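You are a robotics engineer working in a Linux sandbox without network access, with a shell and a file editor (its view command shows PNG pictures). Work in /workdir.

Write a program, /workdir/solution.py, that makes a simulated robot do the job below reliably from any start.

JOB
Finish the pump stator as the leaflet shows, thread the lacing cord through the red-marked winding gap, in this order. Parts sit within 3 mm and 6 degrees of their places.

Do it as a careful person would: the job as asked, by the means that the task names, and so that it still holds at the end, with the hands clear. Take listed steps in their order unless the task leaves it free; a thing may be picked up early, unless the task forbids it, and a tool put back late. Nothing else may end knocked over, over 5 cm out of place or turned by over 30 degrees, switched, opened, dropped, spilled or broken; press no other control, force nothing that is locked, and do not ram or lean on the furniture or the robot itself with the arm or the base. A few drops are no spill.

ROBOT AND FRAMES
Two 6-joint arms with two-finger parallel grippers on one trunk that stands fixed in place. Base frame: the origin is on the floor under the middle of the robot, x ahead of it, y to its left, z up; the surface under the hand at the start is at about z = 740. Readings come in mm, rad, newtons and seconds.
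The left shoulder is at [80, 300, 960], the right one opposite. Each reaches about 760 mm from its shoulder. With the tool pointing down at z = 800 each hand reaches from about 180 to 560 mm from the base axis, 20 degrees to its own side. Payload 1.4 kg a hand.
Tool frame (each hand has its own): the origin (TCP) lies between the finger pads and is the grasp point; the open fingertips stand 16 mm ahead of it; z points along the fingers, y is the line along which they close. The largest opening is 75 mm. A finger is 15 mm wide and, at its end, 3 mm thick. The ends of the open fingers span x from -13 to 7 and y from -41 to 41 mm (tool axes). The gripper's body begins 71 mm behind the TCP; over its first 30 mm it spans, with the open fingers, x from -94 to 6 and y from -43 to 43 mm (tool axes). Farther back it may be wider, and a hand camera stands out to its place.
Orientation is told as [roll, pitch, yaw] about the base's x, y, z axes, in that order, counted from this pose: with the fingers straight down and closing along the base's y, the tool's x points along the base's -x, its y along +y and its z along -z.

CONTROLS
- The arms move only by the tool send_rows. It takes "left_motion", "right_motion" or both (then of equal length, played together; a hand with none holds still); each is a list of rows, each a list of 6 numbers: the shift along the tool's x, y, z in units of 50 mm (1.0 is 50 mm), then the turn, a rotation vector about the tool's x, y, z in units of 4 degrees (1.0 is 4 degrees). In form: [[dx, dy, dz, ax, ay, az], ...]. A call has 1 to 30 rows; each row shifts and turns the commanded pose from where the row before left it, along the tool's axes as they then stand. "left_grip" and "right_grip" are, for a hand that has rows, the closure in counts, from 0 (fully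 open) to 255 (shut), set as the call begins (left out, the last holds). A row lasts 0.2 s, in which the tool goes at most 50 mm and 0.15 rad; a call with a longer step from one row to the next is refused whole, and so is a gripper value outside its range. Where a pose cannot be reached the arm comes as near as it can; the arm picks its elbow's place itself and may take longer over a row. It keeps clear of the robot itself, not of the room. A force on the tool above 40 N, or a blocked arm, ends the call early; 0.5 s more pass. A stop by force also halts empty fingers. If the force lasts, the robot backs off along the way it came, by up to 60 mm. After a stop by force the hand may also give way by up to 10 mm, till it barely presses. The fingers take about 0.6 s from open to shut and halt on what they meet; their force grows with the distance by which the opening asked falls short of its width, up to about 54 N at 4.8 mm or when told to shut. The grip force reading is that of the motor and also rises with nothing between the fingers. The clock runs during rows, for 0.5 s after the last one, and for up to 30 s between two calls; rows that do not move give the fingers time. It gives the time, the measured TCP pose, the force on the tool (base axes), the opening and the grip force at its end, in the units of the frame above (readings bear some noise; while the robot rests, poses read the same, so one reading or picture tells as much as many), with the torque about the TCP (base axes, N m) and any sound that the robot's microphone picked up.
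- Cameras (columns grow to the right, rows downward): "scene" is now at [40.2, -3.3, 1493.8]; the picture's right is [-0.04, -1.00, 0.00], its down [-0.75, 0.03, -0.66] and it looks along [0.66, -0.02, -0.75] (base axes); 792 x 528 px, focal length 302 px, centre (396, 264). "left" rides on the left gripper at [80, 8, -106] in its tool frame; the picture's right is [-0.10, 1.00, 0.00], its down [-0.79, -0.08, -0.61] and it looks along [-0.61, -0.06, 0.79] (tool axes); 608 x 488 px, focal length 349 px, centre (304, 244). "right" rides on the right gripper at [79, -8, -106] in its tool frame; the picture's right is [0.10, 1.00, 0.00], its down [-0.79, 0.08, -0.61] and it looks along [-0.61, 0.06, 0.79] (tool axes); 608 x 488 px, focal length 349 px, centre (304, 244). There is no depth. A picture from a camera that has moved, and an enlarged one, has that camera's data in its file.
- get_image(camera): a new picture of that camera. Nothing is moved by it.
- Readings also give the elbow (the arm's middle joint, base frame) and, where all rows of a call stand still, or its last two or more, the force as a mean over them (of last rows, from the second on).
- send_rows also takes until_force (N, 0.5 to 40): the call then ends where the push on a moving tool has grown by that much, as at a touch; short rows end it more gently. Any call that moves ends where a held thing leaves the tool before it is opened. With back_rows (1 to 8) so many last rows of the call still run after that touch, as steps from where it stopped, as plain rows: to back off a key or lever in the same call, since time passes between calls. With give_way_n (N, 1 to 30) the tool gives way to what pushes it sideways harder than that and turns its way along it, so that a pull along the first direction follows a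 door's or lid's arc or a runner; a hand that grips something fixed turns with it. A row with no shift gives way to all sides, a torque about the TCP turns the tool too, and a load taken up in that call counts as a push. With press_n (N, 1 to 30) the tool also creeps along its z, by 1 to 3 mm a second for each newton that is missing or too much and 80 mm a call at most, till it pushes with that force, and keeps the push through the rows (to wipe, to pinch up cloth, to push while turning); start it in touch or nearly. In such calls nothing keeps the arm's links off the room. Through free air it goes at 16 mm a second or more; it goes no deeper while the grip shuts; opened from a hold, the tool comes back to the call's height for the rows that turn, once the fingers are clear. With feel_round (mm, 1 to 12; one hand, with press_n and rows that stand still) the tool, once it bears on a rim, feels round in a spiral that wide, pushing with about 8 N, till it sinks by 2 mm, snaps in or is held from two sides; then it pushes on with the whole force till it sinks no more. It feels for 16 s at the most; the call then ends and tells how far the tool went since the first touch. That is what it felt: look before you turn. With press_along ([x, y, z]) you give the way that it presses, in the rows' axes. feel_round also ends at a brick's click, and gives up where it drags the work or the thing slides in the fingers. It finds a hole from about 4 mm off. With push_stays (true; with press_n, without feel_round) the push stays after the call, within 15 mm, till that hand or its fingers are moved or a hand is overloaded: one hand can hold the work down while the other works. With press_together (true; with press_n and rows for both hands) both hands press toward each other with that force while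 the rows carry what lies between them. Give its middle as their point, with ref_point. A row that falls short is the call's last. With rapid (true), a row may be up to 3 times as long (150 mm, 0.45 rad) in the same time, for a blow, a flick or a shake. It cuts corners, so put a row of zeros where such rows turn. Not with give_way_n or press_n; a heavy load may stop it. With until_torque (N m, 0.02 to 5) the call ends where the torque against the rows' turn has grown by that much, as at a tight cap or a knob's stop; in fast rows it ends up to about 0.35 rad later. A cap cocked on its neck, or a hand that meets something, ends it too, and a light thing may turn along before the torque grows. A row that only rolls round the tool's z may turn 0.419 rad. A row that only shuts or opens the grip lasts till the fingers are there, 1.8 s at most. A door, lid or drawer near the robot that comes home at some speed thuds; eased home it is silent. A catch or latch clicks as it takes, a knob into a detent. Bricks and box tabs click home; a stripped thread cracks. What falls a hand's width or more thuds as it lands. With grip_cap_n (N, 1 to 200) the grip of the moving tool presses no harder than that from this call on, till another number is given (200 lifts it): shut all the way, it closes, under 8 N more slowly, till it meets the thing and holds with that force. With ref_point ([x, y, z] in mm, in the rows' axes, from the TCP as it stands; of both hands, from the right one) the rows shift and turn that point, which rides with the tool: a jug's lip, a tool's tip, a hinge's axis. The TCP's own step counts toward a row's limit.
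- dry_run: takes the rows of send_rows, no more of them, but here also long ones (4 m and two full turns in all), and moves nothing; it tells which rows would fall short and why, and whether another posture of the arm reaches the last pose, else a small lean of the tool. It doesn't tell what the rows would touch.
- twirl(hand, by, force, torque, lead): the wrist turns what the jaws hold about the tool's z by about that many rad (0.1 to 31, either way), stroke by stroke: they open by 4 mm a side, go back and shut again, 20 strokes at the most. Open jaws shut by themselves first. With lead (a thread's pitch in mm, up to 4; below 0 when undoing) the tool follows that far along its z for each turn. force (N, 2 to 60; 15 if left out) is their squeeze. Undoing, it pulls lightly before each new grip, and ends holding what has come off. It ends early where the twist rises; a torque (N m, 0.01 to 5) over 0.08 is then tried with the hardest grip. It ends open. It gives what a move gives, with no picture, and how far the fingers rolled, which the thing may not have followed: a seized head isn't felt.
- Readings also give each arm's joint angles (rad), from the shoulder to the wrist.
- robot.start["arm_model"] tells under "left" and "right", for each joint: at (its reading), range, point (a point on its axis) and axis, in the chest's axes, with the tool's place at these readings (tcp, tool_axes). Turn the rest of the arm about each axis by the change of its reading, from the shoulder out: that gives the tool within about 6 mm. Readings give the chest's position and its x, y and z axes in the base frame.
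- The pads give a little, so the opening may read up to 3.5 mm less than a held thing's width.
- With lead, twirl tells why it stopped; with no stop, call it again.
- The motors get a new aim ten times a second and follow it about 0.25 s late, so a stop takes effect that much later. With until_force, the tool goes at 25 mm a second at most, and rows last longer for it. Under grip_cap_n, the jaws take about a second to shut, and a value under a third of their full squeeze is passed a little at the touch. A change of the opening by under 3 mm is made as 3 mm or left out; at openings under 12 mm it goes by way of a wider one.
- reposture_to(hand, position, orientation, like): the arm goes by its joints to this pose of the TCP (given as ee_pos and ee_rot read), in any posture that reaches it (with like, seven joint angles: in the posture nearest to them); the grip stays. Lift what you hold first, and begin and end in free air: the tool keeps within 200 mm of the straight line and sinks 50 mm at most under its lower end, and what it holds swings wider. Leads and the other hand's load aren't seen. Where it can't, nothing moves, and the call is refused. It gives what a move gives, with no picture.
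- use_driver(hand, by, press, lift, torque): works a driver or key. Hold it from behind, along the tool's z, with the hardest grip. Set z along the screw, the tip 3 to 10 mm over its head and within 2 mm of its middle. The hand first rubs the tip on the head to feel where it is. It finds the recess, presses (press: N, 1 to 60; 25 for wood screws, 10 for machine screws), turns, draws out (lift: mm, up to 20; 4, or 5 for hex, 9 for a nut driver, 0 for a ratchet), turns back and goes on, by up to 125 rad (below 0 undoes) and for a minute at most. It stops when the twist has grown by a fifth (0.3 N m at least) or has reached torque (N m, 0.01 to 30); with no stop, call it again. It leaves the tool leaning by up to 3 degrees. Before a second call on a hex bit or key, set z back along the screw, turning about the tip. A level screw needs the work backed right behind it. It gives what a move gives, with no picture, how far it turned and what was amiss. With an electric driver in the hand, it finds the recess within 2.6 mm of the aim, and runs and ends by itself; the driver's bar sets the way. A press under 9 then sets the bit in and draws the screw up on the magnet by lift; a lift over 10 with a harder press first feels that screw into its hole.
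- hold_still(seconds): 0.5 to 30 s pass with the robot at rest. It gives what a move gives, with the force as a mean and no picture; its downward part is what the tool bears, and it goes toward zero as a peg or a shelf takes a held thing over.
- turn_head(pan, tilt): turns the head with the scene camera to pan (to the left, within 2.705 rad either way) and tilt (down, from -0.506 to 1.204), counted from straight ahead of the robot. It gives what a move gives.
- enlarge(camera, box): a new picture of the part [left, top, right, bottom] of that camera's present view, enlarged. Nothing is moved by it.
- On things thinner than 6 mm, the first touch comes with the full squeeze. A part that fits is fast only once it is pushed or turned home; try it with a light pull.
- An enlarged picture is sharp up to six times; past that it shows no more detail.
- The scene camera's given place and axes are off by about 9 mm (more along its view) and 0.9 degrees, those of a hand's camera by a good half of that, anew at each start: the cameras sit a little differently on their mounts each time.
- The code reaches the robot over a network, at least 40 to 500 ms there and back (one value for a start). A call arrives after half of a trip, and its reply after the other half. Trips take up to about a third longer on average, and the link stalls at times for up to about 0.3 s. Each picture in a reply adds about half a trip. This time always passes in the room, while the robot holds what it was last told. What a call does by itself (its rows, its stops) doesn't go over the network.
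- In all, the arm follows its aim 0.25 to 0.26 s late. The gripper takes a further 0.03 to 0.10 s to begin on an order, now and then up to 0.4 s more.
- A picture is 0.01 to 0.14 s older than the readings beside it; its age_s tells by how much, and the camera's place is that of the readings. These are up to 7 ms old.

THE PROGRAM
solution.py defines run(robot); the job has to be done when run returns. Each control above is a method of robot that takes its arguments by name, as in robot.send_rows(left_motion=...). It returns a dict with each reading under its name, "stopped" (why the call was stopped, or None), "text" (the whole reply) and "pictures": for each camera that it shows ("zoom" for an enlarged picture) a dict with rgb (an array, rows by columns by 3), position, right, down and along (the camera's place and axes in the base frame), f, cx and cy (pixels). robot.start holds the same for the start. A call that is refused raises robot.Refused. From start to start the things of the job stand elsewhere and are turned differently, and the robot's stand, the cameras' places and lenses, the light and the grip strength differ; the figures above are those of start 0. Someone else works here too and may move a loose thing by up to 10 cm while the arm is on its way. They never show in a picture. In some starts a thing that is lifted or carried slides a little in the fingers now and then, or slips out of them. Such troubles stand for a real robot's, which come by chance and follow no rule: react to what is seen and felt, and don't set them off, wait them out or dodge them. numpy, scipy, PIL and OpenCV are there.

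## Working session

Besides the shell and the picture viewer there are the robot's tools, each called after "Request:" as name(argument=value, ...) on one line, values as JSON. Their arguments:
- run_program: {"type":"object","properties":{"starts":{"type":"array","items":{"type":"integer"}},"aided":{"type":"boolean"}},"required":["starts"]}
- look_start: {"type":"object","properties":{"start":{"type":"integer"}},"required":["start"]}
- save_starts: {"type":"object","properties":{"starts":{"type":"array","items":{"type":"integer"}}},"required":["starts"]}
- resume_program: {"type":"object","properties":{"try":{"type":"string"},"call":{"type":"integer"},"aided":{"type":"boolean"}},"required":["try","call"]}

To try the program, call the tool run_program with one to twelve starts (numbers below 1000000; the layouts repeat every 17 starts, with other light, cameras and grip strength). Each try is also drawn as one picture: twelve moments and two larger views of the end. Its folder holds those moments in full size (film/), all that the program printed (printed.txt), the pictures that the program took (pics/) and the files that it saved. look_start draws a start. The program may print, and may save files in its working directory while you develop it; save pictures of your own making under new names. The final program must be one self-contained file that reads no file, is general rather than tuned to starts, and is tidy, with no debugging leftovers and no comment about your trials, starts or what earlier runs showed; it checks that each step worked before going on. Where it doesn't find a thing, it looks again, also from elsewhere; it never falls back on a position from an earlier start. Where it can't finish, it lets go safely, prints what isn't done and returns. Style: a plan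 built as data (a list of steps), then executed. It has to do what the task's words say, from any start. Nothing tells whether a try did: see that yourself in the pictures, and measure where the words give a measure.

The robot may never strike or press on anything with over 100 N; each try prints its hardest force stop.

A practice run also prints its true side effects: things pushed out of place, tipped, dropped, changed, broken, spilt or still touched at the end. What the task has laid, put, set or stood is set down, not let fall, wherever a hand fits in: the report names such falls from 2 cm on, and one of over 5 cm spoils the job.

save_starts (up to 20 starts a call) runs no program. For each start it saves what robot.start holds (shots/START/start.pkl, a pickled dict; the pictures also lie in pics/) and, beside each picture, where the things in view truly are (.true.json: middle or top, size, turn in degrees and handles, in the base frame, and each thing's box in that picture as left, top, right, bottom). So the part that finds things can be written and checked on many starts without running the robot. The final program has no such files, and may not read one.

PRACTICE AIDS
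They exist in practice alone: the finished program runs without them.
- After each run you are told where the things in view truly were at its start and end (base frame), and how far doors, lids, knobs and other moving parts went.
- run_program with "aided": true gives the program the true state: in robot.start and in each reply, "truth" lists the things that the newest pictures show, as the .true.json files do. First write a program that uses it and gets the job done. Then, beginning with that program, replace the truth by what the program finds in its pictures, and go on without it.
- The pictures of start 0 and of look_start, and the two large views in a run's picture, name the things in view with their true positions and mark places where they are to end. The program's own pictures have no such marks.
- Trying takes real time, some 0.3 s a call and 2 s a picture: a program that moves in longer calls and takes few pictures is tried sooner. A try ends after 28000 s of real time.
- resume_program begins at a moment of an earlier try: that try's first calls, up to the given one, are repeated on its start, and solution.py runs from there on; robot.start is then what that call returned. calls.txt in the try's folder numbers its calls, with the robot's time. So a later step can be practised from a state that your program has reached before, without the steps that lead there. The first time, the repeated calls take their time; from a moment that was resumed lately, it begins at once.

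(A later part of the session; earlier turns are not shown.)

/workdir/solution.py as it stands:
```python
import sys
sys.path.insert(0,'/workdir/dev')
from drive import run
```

Request:
run_program(starts=[453,453,453,453,436,445,450,456,439,433,441,444])

```text
start 453: the program ran to its end; ended at 143 s after 53 calls; force stops 0; side effects: none; picture: runs/076_start453/film.png
truly, at the start (base frame, mm): slot wedge middle [546.0, 265.0, 779.0], turned -90.0 degrees; slot wedge middle [546.0, 229.0, 779.0], turned -90.0 degrees; slot wedge middle [546.0, 193.0, 779.0], turned -90.0 degrees; slot wedge middle [546.0, 157.0, 779.0], turned -90.0 degrees; slot wedge middle [546.0, 121.0, 779.0], turned -90.0 degrees; slot wedge middle [546.0, 85.0, 779.0], turned -90.0 degrees; phase separator middle [525.0, -300.0, 766.0], turned -90.0 degrees; phase separator middle [525.0, -348.0, 766.0], turned -90.0 degrees; phase separator middle [525.0, -396.0, 766.0], turned -90.0 degrees; red lead sleeve middle [525.0, -482.0, 782.0], turned -90.0 degrees; yellow lead sleeve middle [525.0, -519.0, 782.0], turned -90.0 degrees; blue lead sleeve middle [525.0, -445.0, 782.0], turned -90.0 degrees; lacing cord middle [502.0, -154.0, 772.0]; red-marked winding gap top [554.0, -96.0, 843.0], turned -45.0 degrees; yellow patch lead middle [500.0, 449.0, 743.0]; blue patch lead middle [600.0, 449.0, 743.0]
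truly, at the end (base frame, mm): slot wedge middle [546.0, 265.0, 779.0], turned -90.0 degrees; slot wedge middle [546.0, 229.0, 779.0], turned -90.0 degrees; slot wedge middle [546.0, 157.0, 779.0], turned -90.0 degrees; slot wedge middle [546.0, 121.0, 779.0], turned -90.0 degrees; slot wedge middle [546.0, 85.0, 779.0], turned -90.0 degrees; phase separator middle [525.0, -300.0, 766.0], turned -90.0 degrees; phase separator middle [525.0, -348.0, 766.0], turned -90.0 degrees; phase separator middle [525.0, -396.0, 766.0], turned -90.0 degrees; red lead sleeve middle [525.0, -482.0, 782.0], turned -90.0 degrees; yellow lead sleeve middle [525.0, -519.0, 782.0], turned -90.0 degrees; blue lead sleeve middle [525.0, -445.0, 782.0], turned -90.0 degrees; lacing cord middle [502.0, -154.0, 772.0]; red-marked winding gap top [554.0, -96.0, 843.0], turned -45.0 degrees; lacing bodkin middle [526.0, -207.0, 755.0], turned -89.0 degrees; yellow patch lead middle [500.0, 449.0, 743.0]; blue patch lead middle [600.0, 449.0, 743.0]

start 436: the program ran to its end; ended at 142 s after 51 calls; force stops 0; side effects: none; picture: runs/076_start436/film.png
truly, at the start (base frame, mm): slot wedge middle [546.0, 265.0, 779.0], turned -90.0 degrees; slot wedge middle [546.0, 229.0, 779.0], turned -90.0 degrees; slot wedge middle [546.0, 193.0, 779.0], turned -90.0 degrees; slot wedge middle [546.0, 157.0, 779.0], turned -90.0 degrees; slot wedge middle [546.0, 121.0, 779.0], turned -90.0 degrees; slot wedge middle [546.0, 85.0, 779.0], turned -90.0 degrees; phase separator middle [525.0, -300.0, 766.0], turned -90.0 degrees; phase separator middle [525.0, -348.0, 766.0], turned -90.0 degrees; phase separator middle [525.0, -396.0, 766.0], turned -90.0 degrees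; red lead sleeve middle [525.0, -482.0, 782.0], turned -90.0 degrees; yellow lead sleeve middle [525.0, -519.0, 782.0], turned -90.0 degrees; blue lead sleeve middle [525.0, -445.0, 782.0], turned -90.0 degrees; lacing cord middle [502.0, -154.0, 772.0]; red-marked winding gap top [554.0, -96.0, 843.0], turned -45.0 degrees; yellow patch lead middle [500.0, 449.0, 743.0]; blue patch lead middle [600.0, 449.0, 743.0]
truly, at the end (base frame, mm): slot wedge middle [546.0, 265.0, 779.0], turned -90.0 degrees; slot wedge middle [546.0, 229.0, 779.0], turned -90.0 degrees; slot wedge middle [546.0, 157.0, 779.0], turned -90.0 degrees; slot wedge middle [546.0, 121.0, 779.0], turned -90.0 degrees; slot wedge middle [546.0, 85.0, 779.0], turned -90.0 degrees; phase separator middle [525.0, -300.0, 766.0], turned -90.0 degrees; phase separator middle [525.0, -348.0, 766.0], turned -90.0 degrees; phase separator middle [525.0, -396.0, 766.0], turned -90.0 degrees; red lead sleeve middle [525.0, -482.0, 782.0], turned -90.0 degrees; yellow lead sleeve middle [525.0, -519.0, 782.0], turned -90.0 degrees; blue lead sleeve middle [525.0, -445.0, 782.0], turned -90.0 degrees; lacing cord middle [502.0, -154.0, 772.0]; red-marked winding gap top [554.0, -96.0, 843.0], turned -45.0 degrees; lacing bodkin middle [526.0, -207.0, 755.0], turned -89.0 degrees; yellow patch lead middle [500.0, 449.0, 743.0]; blue patch lead middle [600.0, 449.0, 743.0]

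start 445: the program ran to its end; ended at 141 s after 52 calls; force stops 0; side effects: none; picture: runs/076_start445/film.png
truly, at the start (base frame, mm): slot wedge middle [546.0, 315.0, 779.0], turned -90.0 degrees; slot wedge middle [546.0, 279.0, 779.0], turned -90.0 degrees; slot wedge middle [546.0, 243.0, 779.0], turned -90.0 degrees; slot wedge middle [546.0, 207.0, 779.0], turned -90.0 degrees; slot wedge middle [546.0, 171.0, 779.0], turned -90.0 degrees; slot wedge middle [546.0, 135.0, 779.0], turned -90.0 degrees; phase separator middle [525.0, -250.0, 766.0], turned -90.0 degrees; phase separator middle [525.0, -298.0, 766.0], turned -90.0 degrees; phase separator middle [525.0, -346.0, 766.0], turned -90.0 degrees; red lead sleeve middle [525.0, -432.0, 782.0], turned -90.0 degrees; yellow lead sleeve middle [525.0, -469.0, 782.0], turned -90.0 degrees; blue lead sleeve middle [525.0, -395.0, 782.0], turned -90.0 degrees; lacing cord middle [503.0, -104.0, 772.0]; red-marked winding gap top [554.0, -46.0, 843.0], turned -45.0 degrees; yellow patch lead middle [500.0, 499.0, 743.0]; blue patch lead middle [600.0, 499.0, 743.0]
truly, at the end (base frame, mm): slot wedge middle [546.0, 315.0, 779.0], turned -90.0 degrees; slot wedge middle [546.0, 279.0, 779.0], turned -90.0 degrees; slot wedge middle [546.0, 243.0, 779.0], turned -90.0 degrees; slot wedge middle [546.0, 207.0, 779.0], turned -90.0 degrees; slot wedge middle [546.0, 171.0, 779.0], turned -90.0 degrees; slot wedge middle [546.0, 135.0, 779.0], turned -90.0 degrees; phase separator middle [525.0, -250.0, 766.0], turned -90.0 degrees; phase separator middle [525.0, -298.0, 766.0], turned -90.0 degrees; phase separator middle [525.0, -346.0, 766.0], turned -90.0 degrees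; red lead sleeve middle [525.0, -432.0, 782.0], turned -90.0 degrees; yellow lead sleeve middle [525.0, -469.0, 782.0], turned -90.0 degrees; blue lead sleeve middle [525.0, -395.0, 782.0], turned -90.0 degrees; lacing cord middle [503.0, -104.0, 772.0]; red-marked winding gap top [554.0, -46.0, 843.0], turned -45.0 degrees; yellow patch lead middle [500.0, 499.0, 743.0]; lacing bodkin middle [539.0, -152.0, 746.0], turned -94.0 degrees

start 450: the program ran to its end; ended at 155 s after 52 calls; force stops 0; side effects: none; picture: runs/076_start450/film.png
truly, at the start (base frame, mm): slot wedge middle [546.0, 315.0, 779.0], turned -90.0 degrees; slot wedge middle [546.0, 279.0, 779.0], turned -90.0 degrees; slot wedge middle [546.0, 243.0, 779.0], turned -90.0 degrees; slot wedge middle [546.0, 207.0, 779.0], turned -90.0 degrees; slot wedge middle [546.0, 171.0, 779.0], turned -90.0 degrees; slot wedge middle [546.0, 135.0, 779.0], turned -90.0 degrees; phase separator middle [525.0, -250.0, 766.0], turned -90.0 degrees; phase separator middle [525.0, -298.0, 766.0], turned -90.0 degrees; phase separator middle [525.0, -346.0, 766.0], turned -90.0 degrees; red lead sleeve middle [525.0, -432.0, 782.0], turned -90.0 degrees; yellow lead sleeve middle [525.0, -469.0, 782.0], turned -90.0 degrees; blue lead sleeve middle [525.0, -395.0, 782.0], turned -90.0 degrees; lacing cord middle [501.0, -105.0, 772.0]; red-marked winding gap top [554.0, -46.0, 843.0], turned -45.0 degrees; yellow patch lead middle [500.0, 499.0, 743.0]; blue patch lead middle [600.0, 499.0, 743.0]
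truly, at the end (base frame, mm): slot wedge middle [546.0, 315.0, 779.0], turned -90.0 degrees; slot wedge middle [546.0, 279.0, 779.0], turned -90.0 degrees; slot wedge middle [546.0, 243.0, 779.0], turned -90.0 degrees; slot wedge middle [546.0, 207.0, 779.0], turned -90.0 degrees; slot wedge middle [546.0, 171.0, 779.0], turned -90.0 degrees; slot wedge middle [546.0, 135.0, 779.0], turned -90.0 degrees; phase separator middle [525.0, -250.0, 766.0], turned -90.0 degrees; phase separator middle [525.0, -298.0, 766.0], turned -90.0 degrees; phase separator middle [525.0, -346.0, 766.0], turned -90.0 degrees; red lead sleeve middle [525.0, -432.0, 782.0], turned -90.0 degrees; yellow lead sleeve middle [525.0, -469.0, 782.0], turned -90.0 degrees; blue lead sleeve middle [525.0, -395.0, 782.0], turned -90.0 degrees; lacing cord middle [501.0, -105.0, 772.0]; red-marked winding gap top [554.0, -46.0, 843.0], turned -45.0 degrees; yellow patch lead middle [500.0, 499.0, 743.0]; blue patch lead middle [600.0, 499.0, 743.0]

start 456: the program ran to its end; ended at 149 s after 52 calls; force stops 0; side effects: none; picture: runs/076_start456/film.png
truly, at the start (base frame, mm): slot wedge middle [546.0, 315.0, 779.0], turned -90.0 degrees; slot wedge middle [546.0, 279.0, 779.0], turned -90.0 degrees; slot wedge middle [546.0, 243.0, 779.0], turned -90.0 degrees; slot wedge middle [546.0, 207.0, 779.0], turned -90.0 degrees; slot wedge middle [546.0, 171.0, 779.0], turned -90.0 degrees; slot wedge middle [546.0, 135.0, 779.0], turned -90.0 degrees; phase separator middle [525.0, -250.0, 766.0], turned -90.0 degrees; phase separator middle [525.0, -298.0, 766.0], turned -90.0 degrees; phase separator middle [525.0, -346.0, 766.0], turned -90.0 degrees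; yellow lead sleeve middle [525.0, -469.0, 782.0], turned -90.0 degrees; lacing cord middle [503.0, -103.0, 772.0]; red-marked winding gap top [554.0, -46.0, 843.0], turned -45.0 degrees; lacing bodkin middle [533.0, -153.0, 755.0], turned -92.0 degrees; yellow patch lead middle [500.0, 499.0, 743.0]; blue patch lead middle [600.0, 499.0, 743.0]; blue plug middle [626.0, 610.0, 746.0], turned 0.0 degrees
truly, at the end (base frame, mm): slot wedge middle [546.0, 315.0, 779.0], turned -90.0 degrees; slot wedge middle [546.0, 279.0, 779.0], turned -90.0 degrees; slot wedge middle [546.0, 243.0, 779.0], turned -90.0 degrees; slot wedge middle [546.0, 207.0, 779.0], turned -90.0 degrees; slot wedge middle [546.0, 171.0, 779.0], turned -90.0 degrees; slot wedge middle [546.0, 135.0, 779.0], turned -90.0 degrees; phase separator middle [525.0, -250.0, 766.0], turned -90.0 degrees; phase separator middle [525.0, -298.0, 766.0], turned -90.0 degrees; phase separator middle [525.0, -346.0, 766.0], turned -90.0 degrees; red lead sleeve middle [525.0, -432.0, 782.0], turned -90.0 degrees; yellow lead sleeve middle [525.0, -469.0, 782.0], turned -90.0 degrees; blue lead sleeve middle [525.0, -395.0, 782.0], turned -90.0 degrees; lacing cord middle [503.0, -103.0, 772.0]; red-marked winding gap top [554.0, -46.0, 843.0], turned -45.0 degrees; yellow patch lead middle [500.0, 499.0, 743.0]; blue patch lead middle [600.0, 499.0, 743.0]

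start 439: the program ran to its end; ended at 125 s after 51 calls; force stops 0; side effects: none; picture: runs/076_start439/film.png
truly, at the start (base frame, mm): slot wedge middle [546.0, 315.0, 779.0], turned -90.0 degrees; slot wedge middle [546.0, 279.0, 779.0], turned -90.0 degrees; slot wedge middle [546.0, 243.0, 779.0], turned -90.0 degrees; slot wedge middle [546.0, 207.0, 779.0], turned -90.0 degrees; slot wedge middle [546.0, 171.0, 779.0], turned -90.0 degrees; slot wedge middle [546.0, 135.0, 779.0], turned -90.0 degrees; phase separator middle [525.0, -250.0, 766.0], turned -90.0 degrees; phase separator middle [525.0, -298.0, 766.0], turned -90.0 degrees; phase separator middle [525.0, -346.0, 766.0], turned -90.0 degrees; yellow lead sleeve middle [525.0, -469.0, 782.0], turned -90.0 degrees; lacing cord middle [503.0, -103.0, 772.0]; red-marked winding gap top [554.0, -46.0, 843.0], turned -45.0 degrees; lacing bodkin middle [533.0, -153.0, 755.0], turned -92.0 degrees; yellow patch lead middle [500.0, 499.0, 743.0]; blue patch lead middle [600.0, 499.0, 743.0]; yellow plug middle [474.0, 610.0, 746.0], turned 0.0 degrees
truly, at the end (base frame, mm): slot wedge middle [546.0, 315.0, 779.0], turned -90.0 degrees; slot wedge middle [546.0, 279.0, 779.0], turned -90.0 degrees; slot wedge middle [546.0, 243.0, 779.0], turned -90.0 degrees; slot wedge middle [546.0, 207.0, 779.0], turned -90.0 degrees; slot wedge middle [546.0, 171.0, 779.0], turned -90.0 degrees; slot wedge middle [546.0, 135.0, 779.0], turned -90.0 degrees; phase separator middle [525.0, -250.0, 766.0], turned -90.0 degrees; phase separator middle [525.0, -298.0, 766.0], turned -90.0 degrees; phase separator middle [525.0, -346.0, 766.0], turned -90.0 degrees; red lead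 sleeve middle [525.0, -432.0, 782.0], turned -90.0 degrees; yellow lead sleeve middle [525.0, -469.0, 782.0], turned -90.0 degrees; blue lead sleeve middle [525.0, -395.0, 782.0], turned -90.0 degrees; lacing cord middle [503.0, -103.0, 772.0]; red-marked winding gap top [554.0, -46.0, 843.0], turned -45.0 degrees; yellow patch lead middle [500.0, 499.0, 743.0]; lacing bodkin middle [533.0, -153.0, 755.0], turned -92.0 degrees

start 433: the program ran to its end; ended at 163 s after 53 calls; force stops 0; side effects: none; picture: runs/076_start433/film.png
truly, at the start (base frame, mm): slot wedge middle [546.0, 315.0, 779.0], turned -90.0 degrees; slot wedge middle [546.0, 279.0, 779.0], turned -90.0 degrees; slot wedge middle [546.0, 243.0, 779.0], turned -90.0 degrees; slot wedge middle [546.0, 207.0, 779.0], turned -90.0 degrees; slot wedge middle [546.0, 171.0, 779.0], turned -90.0 degrees; slot wedge middle [546.0, 135.0, 779.0], turned -90.0 degrees; phase separator middle [525.0, -250.0, 766.0], turned -90.0 degrees; phase separator middle [525.0, -298.0, 766.0], turned -90.0 degrees; phase separator middle [525.0, -346.0, 766.0], turned -90.0 degrees; red lead sleeve middle [525.0, -432.0, 782.0], turned -90.0 degrees; yellow lead sleeve middle [525.0, -469.0, 782.0], turned -90.0 degrees; blue lead sleeve middle [525.0, -395.0, 782.0], turned -90.0 degrees; lacing cord middle [501.0, -105.0, 772.0]; red-marked winding gap top [554.0, -46.0, 843.0], turned -45.0 degrees; yellow patch lead middle [500.0, 499.0, 743.0]; blue patch lead middle [600.0, 499.0, 743.0]
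truly, at the end (base frame, mm): slot wedge middle [546.0, 315.0, 779.0], turned -90.0 degrees; slot wedge middle [546.0, 279.0, 779.0], turned -90.0 degrees; slot wedge middle [546.0, 243.0, 779.0], turned -90.0 degrees; slot wedge middle [546.0, 207.0, 779.0], turned -90.0 degrees; slot wedge middle [546.0, 171.0, 779.0], turned -90.0 degrees; slot wedge middle [546.0, 135.0, 779.0], turned -90.0 degrees; phase separator middle [525.0, -250.0, 766.0], turned -90.0 degrees; phase separator middle [525.0, -298.0, 766.0], turned -90.0 degrees; phase separator middle [525.0, -346.0, 766.0], turned -90.0 degrees; red lead sleeve middle [525.0, -432.0, 782.0], turned -90.0 degrees; yellow lead sleeve middle [525.0, -469.0, 782.0], turned -90.0 degrees; blue lead sleeve middle [525.0, -395.0, 782.0], turned -90.0 degrees; lacing cord middle [501.0, -105.0, 772.0]; red-marked winding gap top [554.0, -46.0, 843.0], turned -45.0 degrees; lacing bodkin middle [526.0, -166.0, 755.0], turned -93.0 degrees; yellow patch lead middle [500.0, 499.0, 743.0]

start 441: the program ran to its end; ended at 152 s after 56 calls; force stops 0; side effects: none; picture: runs/076_start441/film.png
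truly, at the start (base frame, mm): slot wedge middle [446.0, 465.0, 779.0], turned -90.0 degrees; slot wedge middle [446.0, 429.0, 779.0], turned -90.0 degrees; slot wedge middle [446.0, 393.0, 779.0], turned -90.0 degrees; slot wedge middle [446.0, 357.0, 779.0], turned -90.0 degrees; slot wedge middle [446.0, 321.0, 779.0], turned -90.0 degrees; slot wedge middle [446.0, 285.0, 779.0], turned -90.0 degrees; phase separator middle [425.0, -100.0, 766.0], turned -90.0 degrees; phase separator middle [425.0, -148.0, 766.0], turned -90.0 degrees; phase separator middle [425.0, -196.0, 766.0], turned -90.0 degrees; red lead sleeve middle [425.0, -282.0, 782.0], turned -90.0 degrees; yellow lead sleeve middle [425.0, -319.0, 782.0], turned -90.0 degrees; blue lead sleeve middle [425.0, -245.0, 782.0], turned -90.0 degrees; lacing cord middle [406.0, 47.0, 772.0]; red-marked winding gap top [454.0, 104.0, 843.0], turned -45.0 degrees; lacing bodkin middle [443.0, -6.0, 742.0], turned -90.0 degrees; pump stator leaflet middle [758.0, 133.0, 873.0], turned -85.0 degrees
truly, at the end (base frame, mm): slot wedge middle [446.0, 465.0, 779.0], turned -90.0 degrees; slot wedge middle [446.0, 429.0, 779.0], turned -90.0 degrees; slot wedge middle [446.0, 393.0, 779.0], turned -90.0 degrees; slot wedge middle [446.0, 357.0, 779.0], turned -90.0 degrees; slot wedge middle [446.0, 321.0, 779.0], turned -90.0 degrees; slot wedge middle [446.0, 285.0, 779.0], turned -90.0 degrees; phase separator middle [425.0, -100.0, 766.0], turned -90.0 degrees; phase separator middle [425.0, -148.0, 766.0], turned -90.0 degrees; phase separator middle [425.0, -196.0, 766.0], turned -90.0 degrees; red lead sleeve middle [425.0, -282.0, 782.0], turned -90.0 degrees; yellow lead sleeve middle [425.0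, -319.0, 782.0], turned -90.0 degrees; blue lead sleeve middle [425.0, -245.0, 782.0], turned -90.0 degrees; lacing cord middle [406.0, 47.0, 772.0]; red-marked winding gap top [454.0, 104.0, 843.0], turned -45.0 degrees; yellow patch lead middle [400.0, 649.0, 743.0]; blue patch lead middle [500.0, 649.0, 743.0]

start 444: the program ran to its end; ended at 151 s after 52 calls; force stops 0; side effects: none; picture: runs/076_start444/film.png
truly, at the start (base frame, mm): slot wedge middle [496.0, 315.0, 779.0], turned -90.0 degrees; slot wedge middle [496.0, 279.0, 779.0], turned -90.0 degrees; slot wedge middle [496.0, 243.0, 779.0], turned -90.0 degrees; slot wedge middle [496.0, 207.0, 779.0], turned -90.0 degrees; slot wedge middle [496.0, 171.0, 779.0], turned -90.0 degrees; slot wedge middle [496.0, 135.0, 779.0], turned -90.0 degrees; phase separator middle [475.0, -250.0, 766.0], turned -90.0 degrees; phase separator middle [475.0, -298.0, 766.0], turned -90.0 degrees; phase separator middle [475.0, -346.0, 766.0], turned -90.0 degrees; red lead sleeve middle [475.0, -432.0, 782.0], turned -90.0 degrees; yellow lead sleeve middle [475.0, -469.0, 782.0], turned -90.0 degrees; blue lead sleeve middle [475.0, -395.0, 782.0], turned -90.0 degrees; lacing cord middle [453.0, -103.0, 772.0]; red-marked winding gap top [504.0, -46.0, 843.0], turned -45.0 degrees; lacing bodkin middle [481.0, -153.0, 755.0], turned -86.0 degrees; yellow patch lead middle [450.0, 499.0, 743.0]
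truly, at the end (base frame, mm): slot wedge middle [496.0, 315.0, 779.0], turned -90.0 degrees; slot wedge middle [496.0, 279.0, 779.0], turned -90.0 degrees; slot wedge middle [496.0, 243.0, 779.0], turned -90.0 degrees; slot wedge middle [496.0, 207.0, 779.0], turned -90.0 degrees; slot wedge middle [496.0, 171.0, 779.0], turned -90.0 degrees; slot wedge middle [496.0, 135.0, 779.0], turned -90.0 degrees; phase separator middle [475.0, -250.0, 766.0], turned -90.0 degrees; phase separator middle [475.0, -298.0, 766.0], turned -90.0 degrees; phase separator middle [475.0, -346.0, 766.0], turned -90.0 degrees; red lead sleeve middle [475.0, -432.0, 782.0], turned -90.0 degrees; yellow lead sleeve middle [475.0, -469.0, 782.0], turned -90.0 degrees; blue lead sleeve middle [475.0, -395.0, 782.0], turned -90.0 degrees; lacing cord middle [453.0, -103.0, 772.0]; red-marked winding gap top [504.0, -46.0, 843.0], turned -45.0 degrees; lacing bodkin middle [481.0, -153.0, 755.0], turned -86.0 degrees; yellow patch lead middle [450.0, 499.0, 743.0]
```

```bash
cd /workdir/runs; for d in 076_*; do echo -n "${d#*start}: "; grep PROBE $d/log.txt | awk '{printf "%s/%.0f ",$7,$8}'; echo -n " | "; grep -E "c[0-9]+ t[0-9]+ (stator|scene|mount) " $d/log.txt | awk '{printf "%s ",($4=="scene")?$5:$6}'; echo; done; cat 076_*/log.txt | awk '$4=="hue"{h=$6; if(h>300)h-=360; if(!($5 in lo)||h<lo[$5])lo[$5]=h; if(!($5 in hi)||h>hi[$5])hi[$5]=h} END{for(k in lo)print k,lo[k],hi[k]}'; grep -E " stator [lr]| mount | scene |OFFSETS|WEDGES" 076_start453/log.txt | cut -c7-150; diff <(head -32 074_start453/calls.txt | awk '{print $4}') <(head -32 076_start453/calls.txt| awk '{print $4}'); head -32 076_start453/calls.txt | awk '{printf "%s ",$2}'
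```

```text
433: 1.00/4 0.91/5 0.98/5 1.00/5 1.00/2 0.93/9 0.99/11 0.97/6 0.99/10 0.94/6  | 0.96 0.90 0.83 0.65 0.70 0.70 0.69 0.74 0.79 0.77 0.74 
436: 0.95/5 0.89/4 0.90/3 0.91/4 1.00/4 0.97/5 0.81/4 0.96/5 0.92/5 0.86/6  | 0.95 0.97 0.83 0.72 0.81 0.78 0.69 0.78 0.80 0.85 0.77 
439: 0.94/3 1.00/5 0.84/4 0.89/5 0.97/6 0.84/7 0.84/8 1.00/6 0.78/8 0.86/5  | 0.96 0.95 0.77 0.69 0.71 0.63 0.65 0.72 0.69 0.70 0.72 
441: 0.98/5 0.97/1 0.98/3 0.98/5 0.99/7 0.57/4 0.92/7 0.81/4 0.55/4 0.51/3  | 0.90 0.89 0.81 0.76 0.83 0.77 0.74 0.69 0.72 0.74 0.76 
444: 1.00/3 1.00/6 0.88/4 0.96/3 0.98/4 0.91/4 0.92/5 0.99/5 0.79/7 0.99/4  | 0.98 0.97 0.81 0.68 0.69 0.66 0.65 0.64 0.76 0.68 0.66 
445: 0.92/3 0.92/3 1.00/5 0.99/3 0.94/2 0.88/3 0.83/6 0.90/3 0.67/5 0.86/2  | 0.83 0.84 0.83 0.74 0.70 0.68 0.71 0.66 0.75 0.74 0.69 
450: 0.91/4 1.00/4 1.00/4 0.89/5 0.93/1 0.89/9 0.80/7 0.94/7 0.92/7 0.82/4  | 0.88 0.97 0.87 0.75 0.74 0.77 0.70 0.73 0.73 0.80 0.73 
453: 0.98/3 0.98/5 0.92/4 0.96/3 0.99/4 0.80/4 0.92/7 1.00/4 0.79/4 0.90/2  | 0.95 0.89 0.86 0.71 0.76 0.71 0.71 0.76 0.70 0.78 0.77 
456: 1.00/2 0.97/2 0.87/6 0.98/2 0.98/7 0.84/9 0.96/7 0.89/9 0.89/8 0.85/8  | 0.95 0.96 0.82 0.70 0.67 0.75 0.76 0.71 0.77 0.78 0.75 
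red 2.98 6.31
yellow 39.81 44.73
blue 213.61 218.82
c1 t0 mount left 0.95 [ -0.97   0.09 -10.34   0.56  -0.15  -0.05] [ov1]
c3 t3 mount right 0.89 [-0.66  2.61  2.85  0.2  -0.06 -0.29] [ov2]
c6 t6 scene 0.86 600 [585.53 -53.65 853.66] [ov3]
c8 t13 stator left 0.71 408 [ 2.35 -8.28 14.96  1.39 -4.6  -1.14] [ov4]
c10 t21 stator left 0.76 458 [-0.37 -0.74  1.06 -0.17  0.15  0.45] [ov5]
c13 t32 stator left 0.71 474 [ 0.02 -1.19  2.91 -0.45 -0.27 -0.2 ] [ov6]
c16 t42 stator left 0.71 447 [ 0.65 -2.2  -0.12  0.32 -0.25 -0.01] [ov7]
c19 t54 stator right 0.76 520 [ 8.87 10.66  2.66  2.57  0.19 -1.6 ] [ov8]
c21 t61 stator right 0.70 393 [ 1.8   3.01 -0.09 -0.24  0.25  0.25] [ov9]
c24 t71 stator right 0.78 512 [ 3.03  0.66  0.97  0.3  -0.18  0.1 ] [ov10]
c27 t82 stator right 0.77 409 [-1.05  0.96  1.44  0.1  -0.08  0.09] [ov11]
c32 t89 OFFSETS left [1.7, 0.3, -0.1, 2.6, 3.7, -1.5] [ 78.86   6.53 -96.19] [-526.33  360.2   123.8 ] 
c32 t89 OFFSETS right [0.7, -0.5, 1.0, 0.3, 1.9, -1.9] [  80.42  -11.56 -108.93] [-531.43 -239.78  123.81] 
c32 t89 WEDGES [([-51., 140.]), ([-51., 175.]), ([-52., 210.]), ([-51., 247.]), ([-50., 283.]), ([-50., 318.])] 
0.1 3.0 3.1 5.7 5.8 6.1 12.9 13.1 21.1 21.2 30.1 31.7 31.9 40.6 42.5 42.6 49.6 54.1 54.3 61.0 61.1 69.8 70.6 70.7 79.4 82.0 82.2 84.8 88.9 89.0 89.7 90.3 
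```

```bash
cd /workdir; rm -rf runs/*/{ov,cp,pics}; printf 'def run(robot):\n    pass\n' > solution.py
```

```text
(no output)
```

Request:
resume_program(try="074_start453", call=232)

```text
start 453: the program ran to its end; ended at 416 s after 0 calls; force stops 0; side effects: none; picture: runs/077_start453/film.png
truly, at the start (base frame, mm): slot wedge middle [546.0, 265.0, 779.0], turned -90.0 degrees; slot wedge middle [546.0, 229.0, 779.0], turned -90.0 degrees; slot wedge middle [546.0, 193.0, 779.0], turned -90.0 degrees; slot wedge middle [546.0, 157.0, 779.0], turned -90.0 degrees; slot wedge middle [546.0, 121.0, 779.0], turned -90.0 degrees; slot wedge middle [546.0, 85.0, 779.0], turned -90.0 degrees; phase separator middle [525.0, -300.0, 766.0], turned -90.0 degrees; phase separator middle [525.0, -348.0, 766.0], turned -90.0 degrees; phase separator middle [525.0, -396.0, 766.0], turned -90.0 degrees; red lead sleeve middle [525.0, -482.0, 782.0], turned -90.0 degrees; yellow lead sleeve middle [525.0, -519.0, 782.0], turned -90.0 degrees; blue lead sleeve middle [525.0, -445.0, 782.0], turned -90.0 degrees; lacing cord middle [502.0, -154.0, 772.0]; red-marked winding gap top [554.0, -96.0, 843.0], turned -45.0 degrees; yellow patch lead middle [500.0, 449.0, 743.0]; blue patch lead middle [600.0, 449.0, 743.0]
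truly, at the end (base frame, mm): slot wedge middle [546.0, 265.0, 779.0], turned -90.0 degrees; slot wedge middle [546.0, 229.0, 779.0], turned -90.0 degrees; slot wedge middle [639.0, -63.0, 813.0], turned -101.0 degrees; slot wedge middle [639.0, -47.0, 813.0], turned -77.0 degrees; slot wedge middle [632.0, -30.0, 813.0], turned -56.0 degrees; slot wedge middle [620.0, -18.0, 813.0], turned -35.0 degrees; phase separator middle [525.0, -300.0, 766.0], turned -90.0 degrees; phase separator middle [525.0, -348.0, 766.0], turned -90.0 degrees; phase separator middle [525.0, -396.0, 766.0], turned -90.0 degrees; red lead sleeve middle [525.0, -482.0, 782.0], turned -90.0 degrees; yellow lead sleeve middle [525.0, -519.0, 782.0], turned -90.0 degrees; blue lead sleeve middle [525.0, -445.0, 782.0], turned -90.0 degrees; lacing cord middle [502.0, -154.0, 772.0]; red-marked winding gap top [554.0, -96.0, 843.0], turned -45.0 degrees; yellow patch lead middle [500.0, 449.0, 743.0]; blue patch lead middle [600.0, 449.0, 743.0]
```

```bash
cd /workdir; cp dev/bak/final_074.py solution.py; ls -d runs/077*; ls runs/077*; ls runs/077*/pics | wc -l; ls runs/077*/pics | head -12 | tr '\n' ' '; wc -l runs/077*/calls.txt
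```

```text
runs/077_start453
calls.txt
film
film.png
pics
printed.txt
solution.py
2
269_zoom.json 269_zoom.png 232 runs/077_start453/calls.txt
```

```bash
cd /workdir; ls; ls dev dev/bak; du -sh /workdir; wc -l solution.py dev/*.py
```

```text
dev
pics
runs
shots
solution.py
start0
dev:
__pycache__
arm.py
ba.py
bak
bench.py
body.py
build.py
bundle.py
calfit.py
calmodel.py
chains.py
cue.py
dbg.py
devlog.py
drive.json
drive.py
dryan.py
dryan2.py
dryan3.py
dryan4.py
dryan5.py
e1.py
e10.py
e11.py
e12.py
e13.py
e2.py
e3.py
e4.py
e5.py
e6.py
e7.py
e8.py
e9.py
ed.py
ends.py
exp_push.py
eyes.py
fake.py
feas.py
feas2.py
fing.py
geom.py
grips.py
hands.py
header.txt
heldan.py
heldtest.py
hs.py
job.py
kin.py
lace.py
lf.py
looks.py
mo.py
mouths.py
mstat.py
off.py
old_grips.py
old_work.py
ov.py
ovs.py
ownfit.py
pics.py
probe.py
psheet.py
pushes.py
py
reach.py
rep173.py
resid.py
shapes.py
sheet.py
spot.py
t2.py
t_.py
tally.py
taps.py
vision.py
watchfit.py
work.py
wstat.py
xl.py

dev/bak:
017
c10
c11
c12
c13
c14
c15
c16
c17
c18
c19
c20
c21
c22
c5
c6
c7
c8
c9
eyes_021.py
final_030.py
final_031.py
final_042.py
final_052.py
final_066.py
final_073.py
final_074.py
hands_021.py
lace_019.py
shapes_021.py
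stub.py
1.2G	/workdir
  2609 solution.py
   224 dev/arm.py
    41 dev/ba.py
   145 dev/bench.py
   121 dev/body.py
    30 dev/build.py
    25 dev/bundle.py
    19 dev/calfit.py
    43 dev/calmodel.py
    18 dev/chains.py
    16 dev/cue.py
    14 dev/dbg.py
   114 dev/devlog.py
    30 dev/drive.py
    12 dev/dryan.py
    17 dev/dryan2.py
    18 dev/dryan3.py
    18 dev/dryan4.py
    14 dev/dryan5.py
    19 dev/e1.py
    11 dev/e10.py
    37 dev/e11.py
    13 dev/e12.py
    17 dev/e13.py
    23 dev/e2.py
    23 dev/e3.py
    26 dev/e4.py
    35 dev/e5.py
    37 dev/e6.py
    29 dev/e7.py
    57 dev/e8.py
    41 dev/e9.py
     4 dev/ed.py
     9 dev/ends.py
    19 dev/exp_push.py
   243 dev/eyes.py
    18 dev/fake.py
    35 dev/feas.py
    26 dev/feas2.py
    28 dev/fing.py
   114 dev/geom.py
   325 dev/grips.py
   364 dev/hands.py
    10 dev/heldan.py
    31 dev/heldtest.py
     9 dev/hs.py
   101 dev/job.py
    40 dev/kin.py
   157 dev/lace.py
     7 dev/lf.py
    13 dev/looks.py
     7 dev/mo.py
    26 dev/mouths.py
    28 dev/mstat.py
    29 dev/off.py
    38 dev/old_grips.py
    74 dev/old_work.py
     4 dev/ov.py
     8 dev/ovs.py
    36 dev/ownfit.py
     8 dev/pics.py
    15 dev/probe.py
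     8 dev/psheet.py
    20 dev/pushes.py
    37 dev/reach.py
    34 dev/rep173.py
    29 dev/resid.py
   348 dev/shapes.py
    17 dev/sheet.py
    28 dev/spot.py
    16 dev/t2.py
     5 dev/t_.py
    15 dev/tally.py
    10 dev/taps.py
   302 dev/vision.py
    39 dev/watchfit.py
   255 dev/work.py
    21 dev/wstat.py
    56 dev/xl.py
  6962 total
```

```bash
cd /workdir/dev; for f in geom vision shapes body arm bench eyes grips hands work lace job; do diff -u bak/c22/$f.py $f.py; done
```

```text
--- bak/c22/shapes.py	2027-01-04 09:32:14.901120773 +0000
+++ shapes.py	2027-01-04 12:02:23.688698436 +0000
@@ -153,7 +153,7 @@
     seated, lost, misses = False, False, 0
 
     def __init__(self, T, racked=False):
-        self.T, self.home, self.racked = T, T, racked
+        self.T, self.racked = T, racked
         self.middle = Z * self.LENGTH / 2
         self.half = np.r_[self.HALF, self.LENGTH / 2]
         self.spots = np.vstack([line(corner, corner + Z * self.LENGTH, 4) for corner in level_ring(self.HALF, 0)])
@@ -181,10 +181,18 @@
         """What else in a picture speaks for this pose."""
         return 0.0
 
+    def coloured(self, view, T):
+        """Whether what a picture shows at this pose has the right colour, where parts differ by that alone."""
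+        return True
+
     @property
     def centre(self):
         return apply(self.T, self.middle)
 
+    @property
+    def family(self):
+        return Sleeve if isinstance(self, Sleeve) else type(self)
+
     def spine(self, low, high):
         return line(Z * low, Z * high, 3)
 
@@ -202,6 +210,7 @@
 class Sleeve(Part):
     HALF, LENGTH = (3.8, 3.8), 45.0
     FOOT, RACK, SHOWN, LOOKALIKES = 20.0, 20.0, (10, 45), (HERE,)
+    HUES = {"red": 0, "yellow": 48, "blue": 215}
     CORNERS = np.array([station(angle, radius, z)[:3, 3] for angle in range(0, 360, 15)
                         for radius, z in ((3.4, 0), (3.82, 0.4), (3.82, 44.6), (3.4, 45))])
 
@@ -212,6 +221,14 @@
                 for z, way in ((0.15, -1), (self.LENGTH - 0.15, 1)) if way * unit(eye - Z * z)[2] > 0.3]
         return np.vstack([contour(self.CORNERS, eye, self.CUE, (1.5, 0.3)), *rims])
 
+    def coloured(self, view, T):
+        points = apply(T, self.spine(3, self.LENGTH - 3))
+        shown = view.shows(points)
+        colour = np.median(sample(view.plain, view.project(points[shown] if shown.any() else points)[0]), 0)
+        hue = cv2.cvtColor(colour[None, None], cv2.COLOR_RGB2HSV)[0, 0, 0]
+        log("hue", self.COLOUR, float(hue), shown.sum(), colour)
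+        return max(self.HUES, key=lambda name: np.cos(np.radians(hue - self.HUES[name]))) == self.COLOUR
+
     def twins(self):
         return [T @ turn(Z, angle) for T in super().twins()[::2] for angle in range(0, 360, 15)]
 
--- bak/c22/bench.py	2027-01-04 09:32:14.901408124 +0000
+++ bench.py	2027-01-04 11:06:02.509708410 +0000
@@ -16,7 +16,7 @@
         self.arms[0].partner, self.arms[1].partner = self.arms[::-1]
         self.calibration = Calibration(self.arms)
         self.stator = Stator()
-        self.parts, self.racks = [], {}
+        self.parts, self.racks, self.berths = [], {}, {}
         self.chance = np.random.default_rng(0)
 
     def parked(self, arm):
--- bak/c22/eyes.py	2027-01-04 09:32:14.901494774 +0000
+++ eyes.py	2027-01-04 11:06:02.510031150 +0000
@@ -195,6 +195,9 @@
                     self.travel(arm, self.vantage(arm, point[None], None, self.nearness(arm), (55, 85), (280, 360)))
                     yield self.photo(arm, point, 240)
 
+    def uprights(self, kind, view):
+        return self.search(kind, view, [shift(0, 0, BENCH + kind.FOOT)], BENCH + kind.RACK, 24)
+
     def survey(self, wanted):
         """Find the parts that stand in their racks; wanted tells how many there are of each kind."""
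         sightings, self.parts = {kind: [] for kind in wanted}, []
@@ -202,7 +205,7 @@
         for number, view in enumerate(self.overviews(places)):
             found, strictness = [], 1 if number < len(places) else 0.7
             for kind, count in wanted.items():
-                sightings[kind] += self.search(kind, view, [shift(0, 0, BENCH + kind.FOOT)], BENCH + kind.RACK, 24)
+                sightings[kind] += self.uprights(kind, view)
                 log(kind.NAME, [(round(m, 2), fit.T[:3, 3].round()) for m, fit in sorted(sightings[kind], key=lambda s: -s[0])][:8])
                 count += len(found)
                 for merit, fit in sorted(sightings[kind], key=lambda sighting: -sighting[0]):
@@ -215,9 +218,11 @@
         else:
             raise Trouble("not all parts are to be seen")
         self.parts = found
-        self.racks = {family: [(np.r_[part.T[:2, 3], BENCH + part.RACK / 2], np.array([25, 28, part.RACK / 2]))
-                               for part in found if isinstance(part, family)] for family in (Wedge, Separator, Sleeve)}
-        first = max((middle * (1, 1, 0) for middle, _ in self.racks[Separator]), key=lambda place: place[1])
+        for family in (Wedge, Separator, Sleeve):
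+            self.berths[family] = np.array([part.T[:3, 3] * (1, 1, 0) for part in found if part.family is family])
+            self.racks[family] = [(berth + Z * (BENCH + family.RACK / 2), np.array([25, 28, family.RACK / 2]))
+                                  for berth in self.berths[family]]
+        first = max(self.berths[Separator], key=lambda berth: berth[1])
         self.racks[Separator] += [(first + middle + Z * BENCH, np.array(half)) for middle, half in Separator.RACK_END]
 
     def sightings(self, part):
--- bak/c22/hands.py	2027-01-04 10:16:53.780686816 +0000
+++ hands.py	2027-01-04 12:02:23.688925896 +0000
@@ -56,7 +56,7 @@
             fit = other if other.share > max(fit.share + 0.15, 0.75) else fit
         log("look", arm.name, part.NAME, fit.share, fit.count, twist_to(part.T, fit.T),
             np.sqrt(np.diag(fit.covariance))[:3] if fit.count else None, view=view, items=[(part, fit.T)])
-        return fit if fit.count >= 15 else Fit(part.T)
+        return fit if fit.count >= 15 and part.coloured(view, fit.T) else Fit(part.T)
 
     def lookout(self, arm, part, tool, again):
         """A posture near this hold from which the part is seen from another side."""
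@@ -92,8 +92,7 @@
             raise Trouble(f"the {part.NAME} is not to be seen in the other hand") if arm.partner.held else Lost(part)
         fit, sight = sighting
         if part.racked and not arm.partner.held:
-            family = next(family for family in self.racks if isinstance(part, family))
-            self.move_rack(family, apply(fit.T, part.middle) - part.centre, part)
+            self.move_rack(part.family, apply(fit.T, part.middle) - part.centre, part)
         part.T, doubt = fit.T, fit.covariance + 3 * self.DRIFT
         self.travel(arm, arm.joints_for(part.T @ hold.T @ shift(-Z * self.BACK_OFF)))
         # One picture leaves the distance in doubt, so that is settled from here before the fingers come near.
@@ -133,7 +132,7 @@
         way = way * (1, 1, 0)
         self.racks[family] = [(middle + way, half) for middle, half in self.racks[family]]
         for part in self.standing([without]):
-            if isinstance(part, family) and part.racked and not part.seated:
+            if part.family is family and part.racked and not part.seated:
                 part.T = shift(way) @ part.T
 
     def slack(self, arm, doubt):
@@ -170,12 +169,12 @@
         """Take a part up; where it doesn't show in the fingers, its place has to be empty."""
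         (arm, hold), part = chain.links[0], chain.part
         doubt = np.r_[7, 7, 3.2, np.radians([2, 2, 2])] if part.racked else spread(3.5, 2)
-        part.T = part.home = chain.start
+        part.T = chain.start
         self.grasp(arm, part, hold, doubt)
-        part.home, part.seated = part.T, False
+        home, part.seated = part.T, False
         arm.glide(shift(Z * 40) @ arm.aim, 6)
         if self.inspect(arm).share < (0.6 if hold.width < 2 else 0.3):
-            part.T = part.home
+            part.T = home
             if self.make_out(arm, part, hold, doubt, None, (0.72,)):
                 arm.held = None
                 raise Trouble(f"the fingers missed the {part.NAME}")
@@ -272,6 +271,17 @@
             part.T = shift(-Z * np.clip(self.hovering(part, part.T), -1.2, 1.2)) @ part.T
         return part.T
 
+    def search_rack(self, part):
+        """Look over a part's whole rack for one of its kind, as it may have been mixed up with a neighbour; gives its pose."""
+        berths = self.berths[part.family]
+        self.move_rack(part.family, berths[0] - self.racks[part.family][0][0], part)
+        for view in self.overviews([berths.mean(0)[:2]]):
+            for merit, fit in self.uprights(type(part), view):
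+                log("rack", part.NAME, merit, fit.T[:2, 3], np.linalg.norm(berths[:, :2] - fit.T[:2, 3], axis=1).min())
+                if merit > 0.7 * part.SURE and np.linalg.norm(berths[:, :2] - fit.T[:2, 3], axis=1).min() < 18:
+                    return fit.T
+        raise Lost(part)
+
     def find(self, part):
         """Search the bench for a lying part; one that lies nowhere may still stand in its rack."""
         part.lost = True
@@ -283,7 +293,7 @@
                 return
         if not part.racked:
             raise Lost(part)
-        part.T, part.lost = part.home, False
+        part.T, part.lost = self.search_rack(part), False
 
     def way_out(self, part):
         """The level way into the open for a lying part, or None if nothing stands close beside it."""
```

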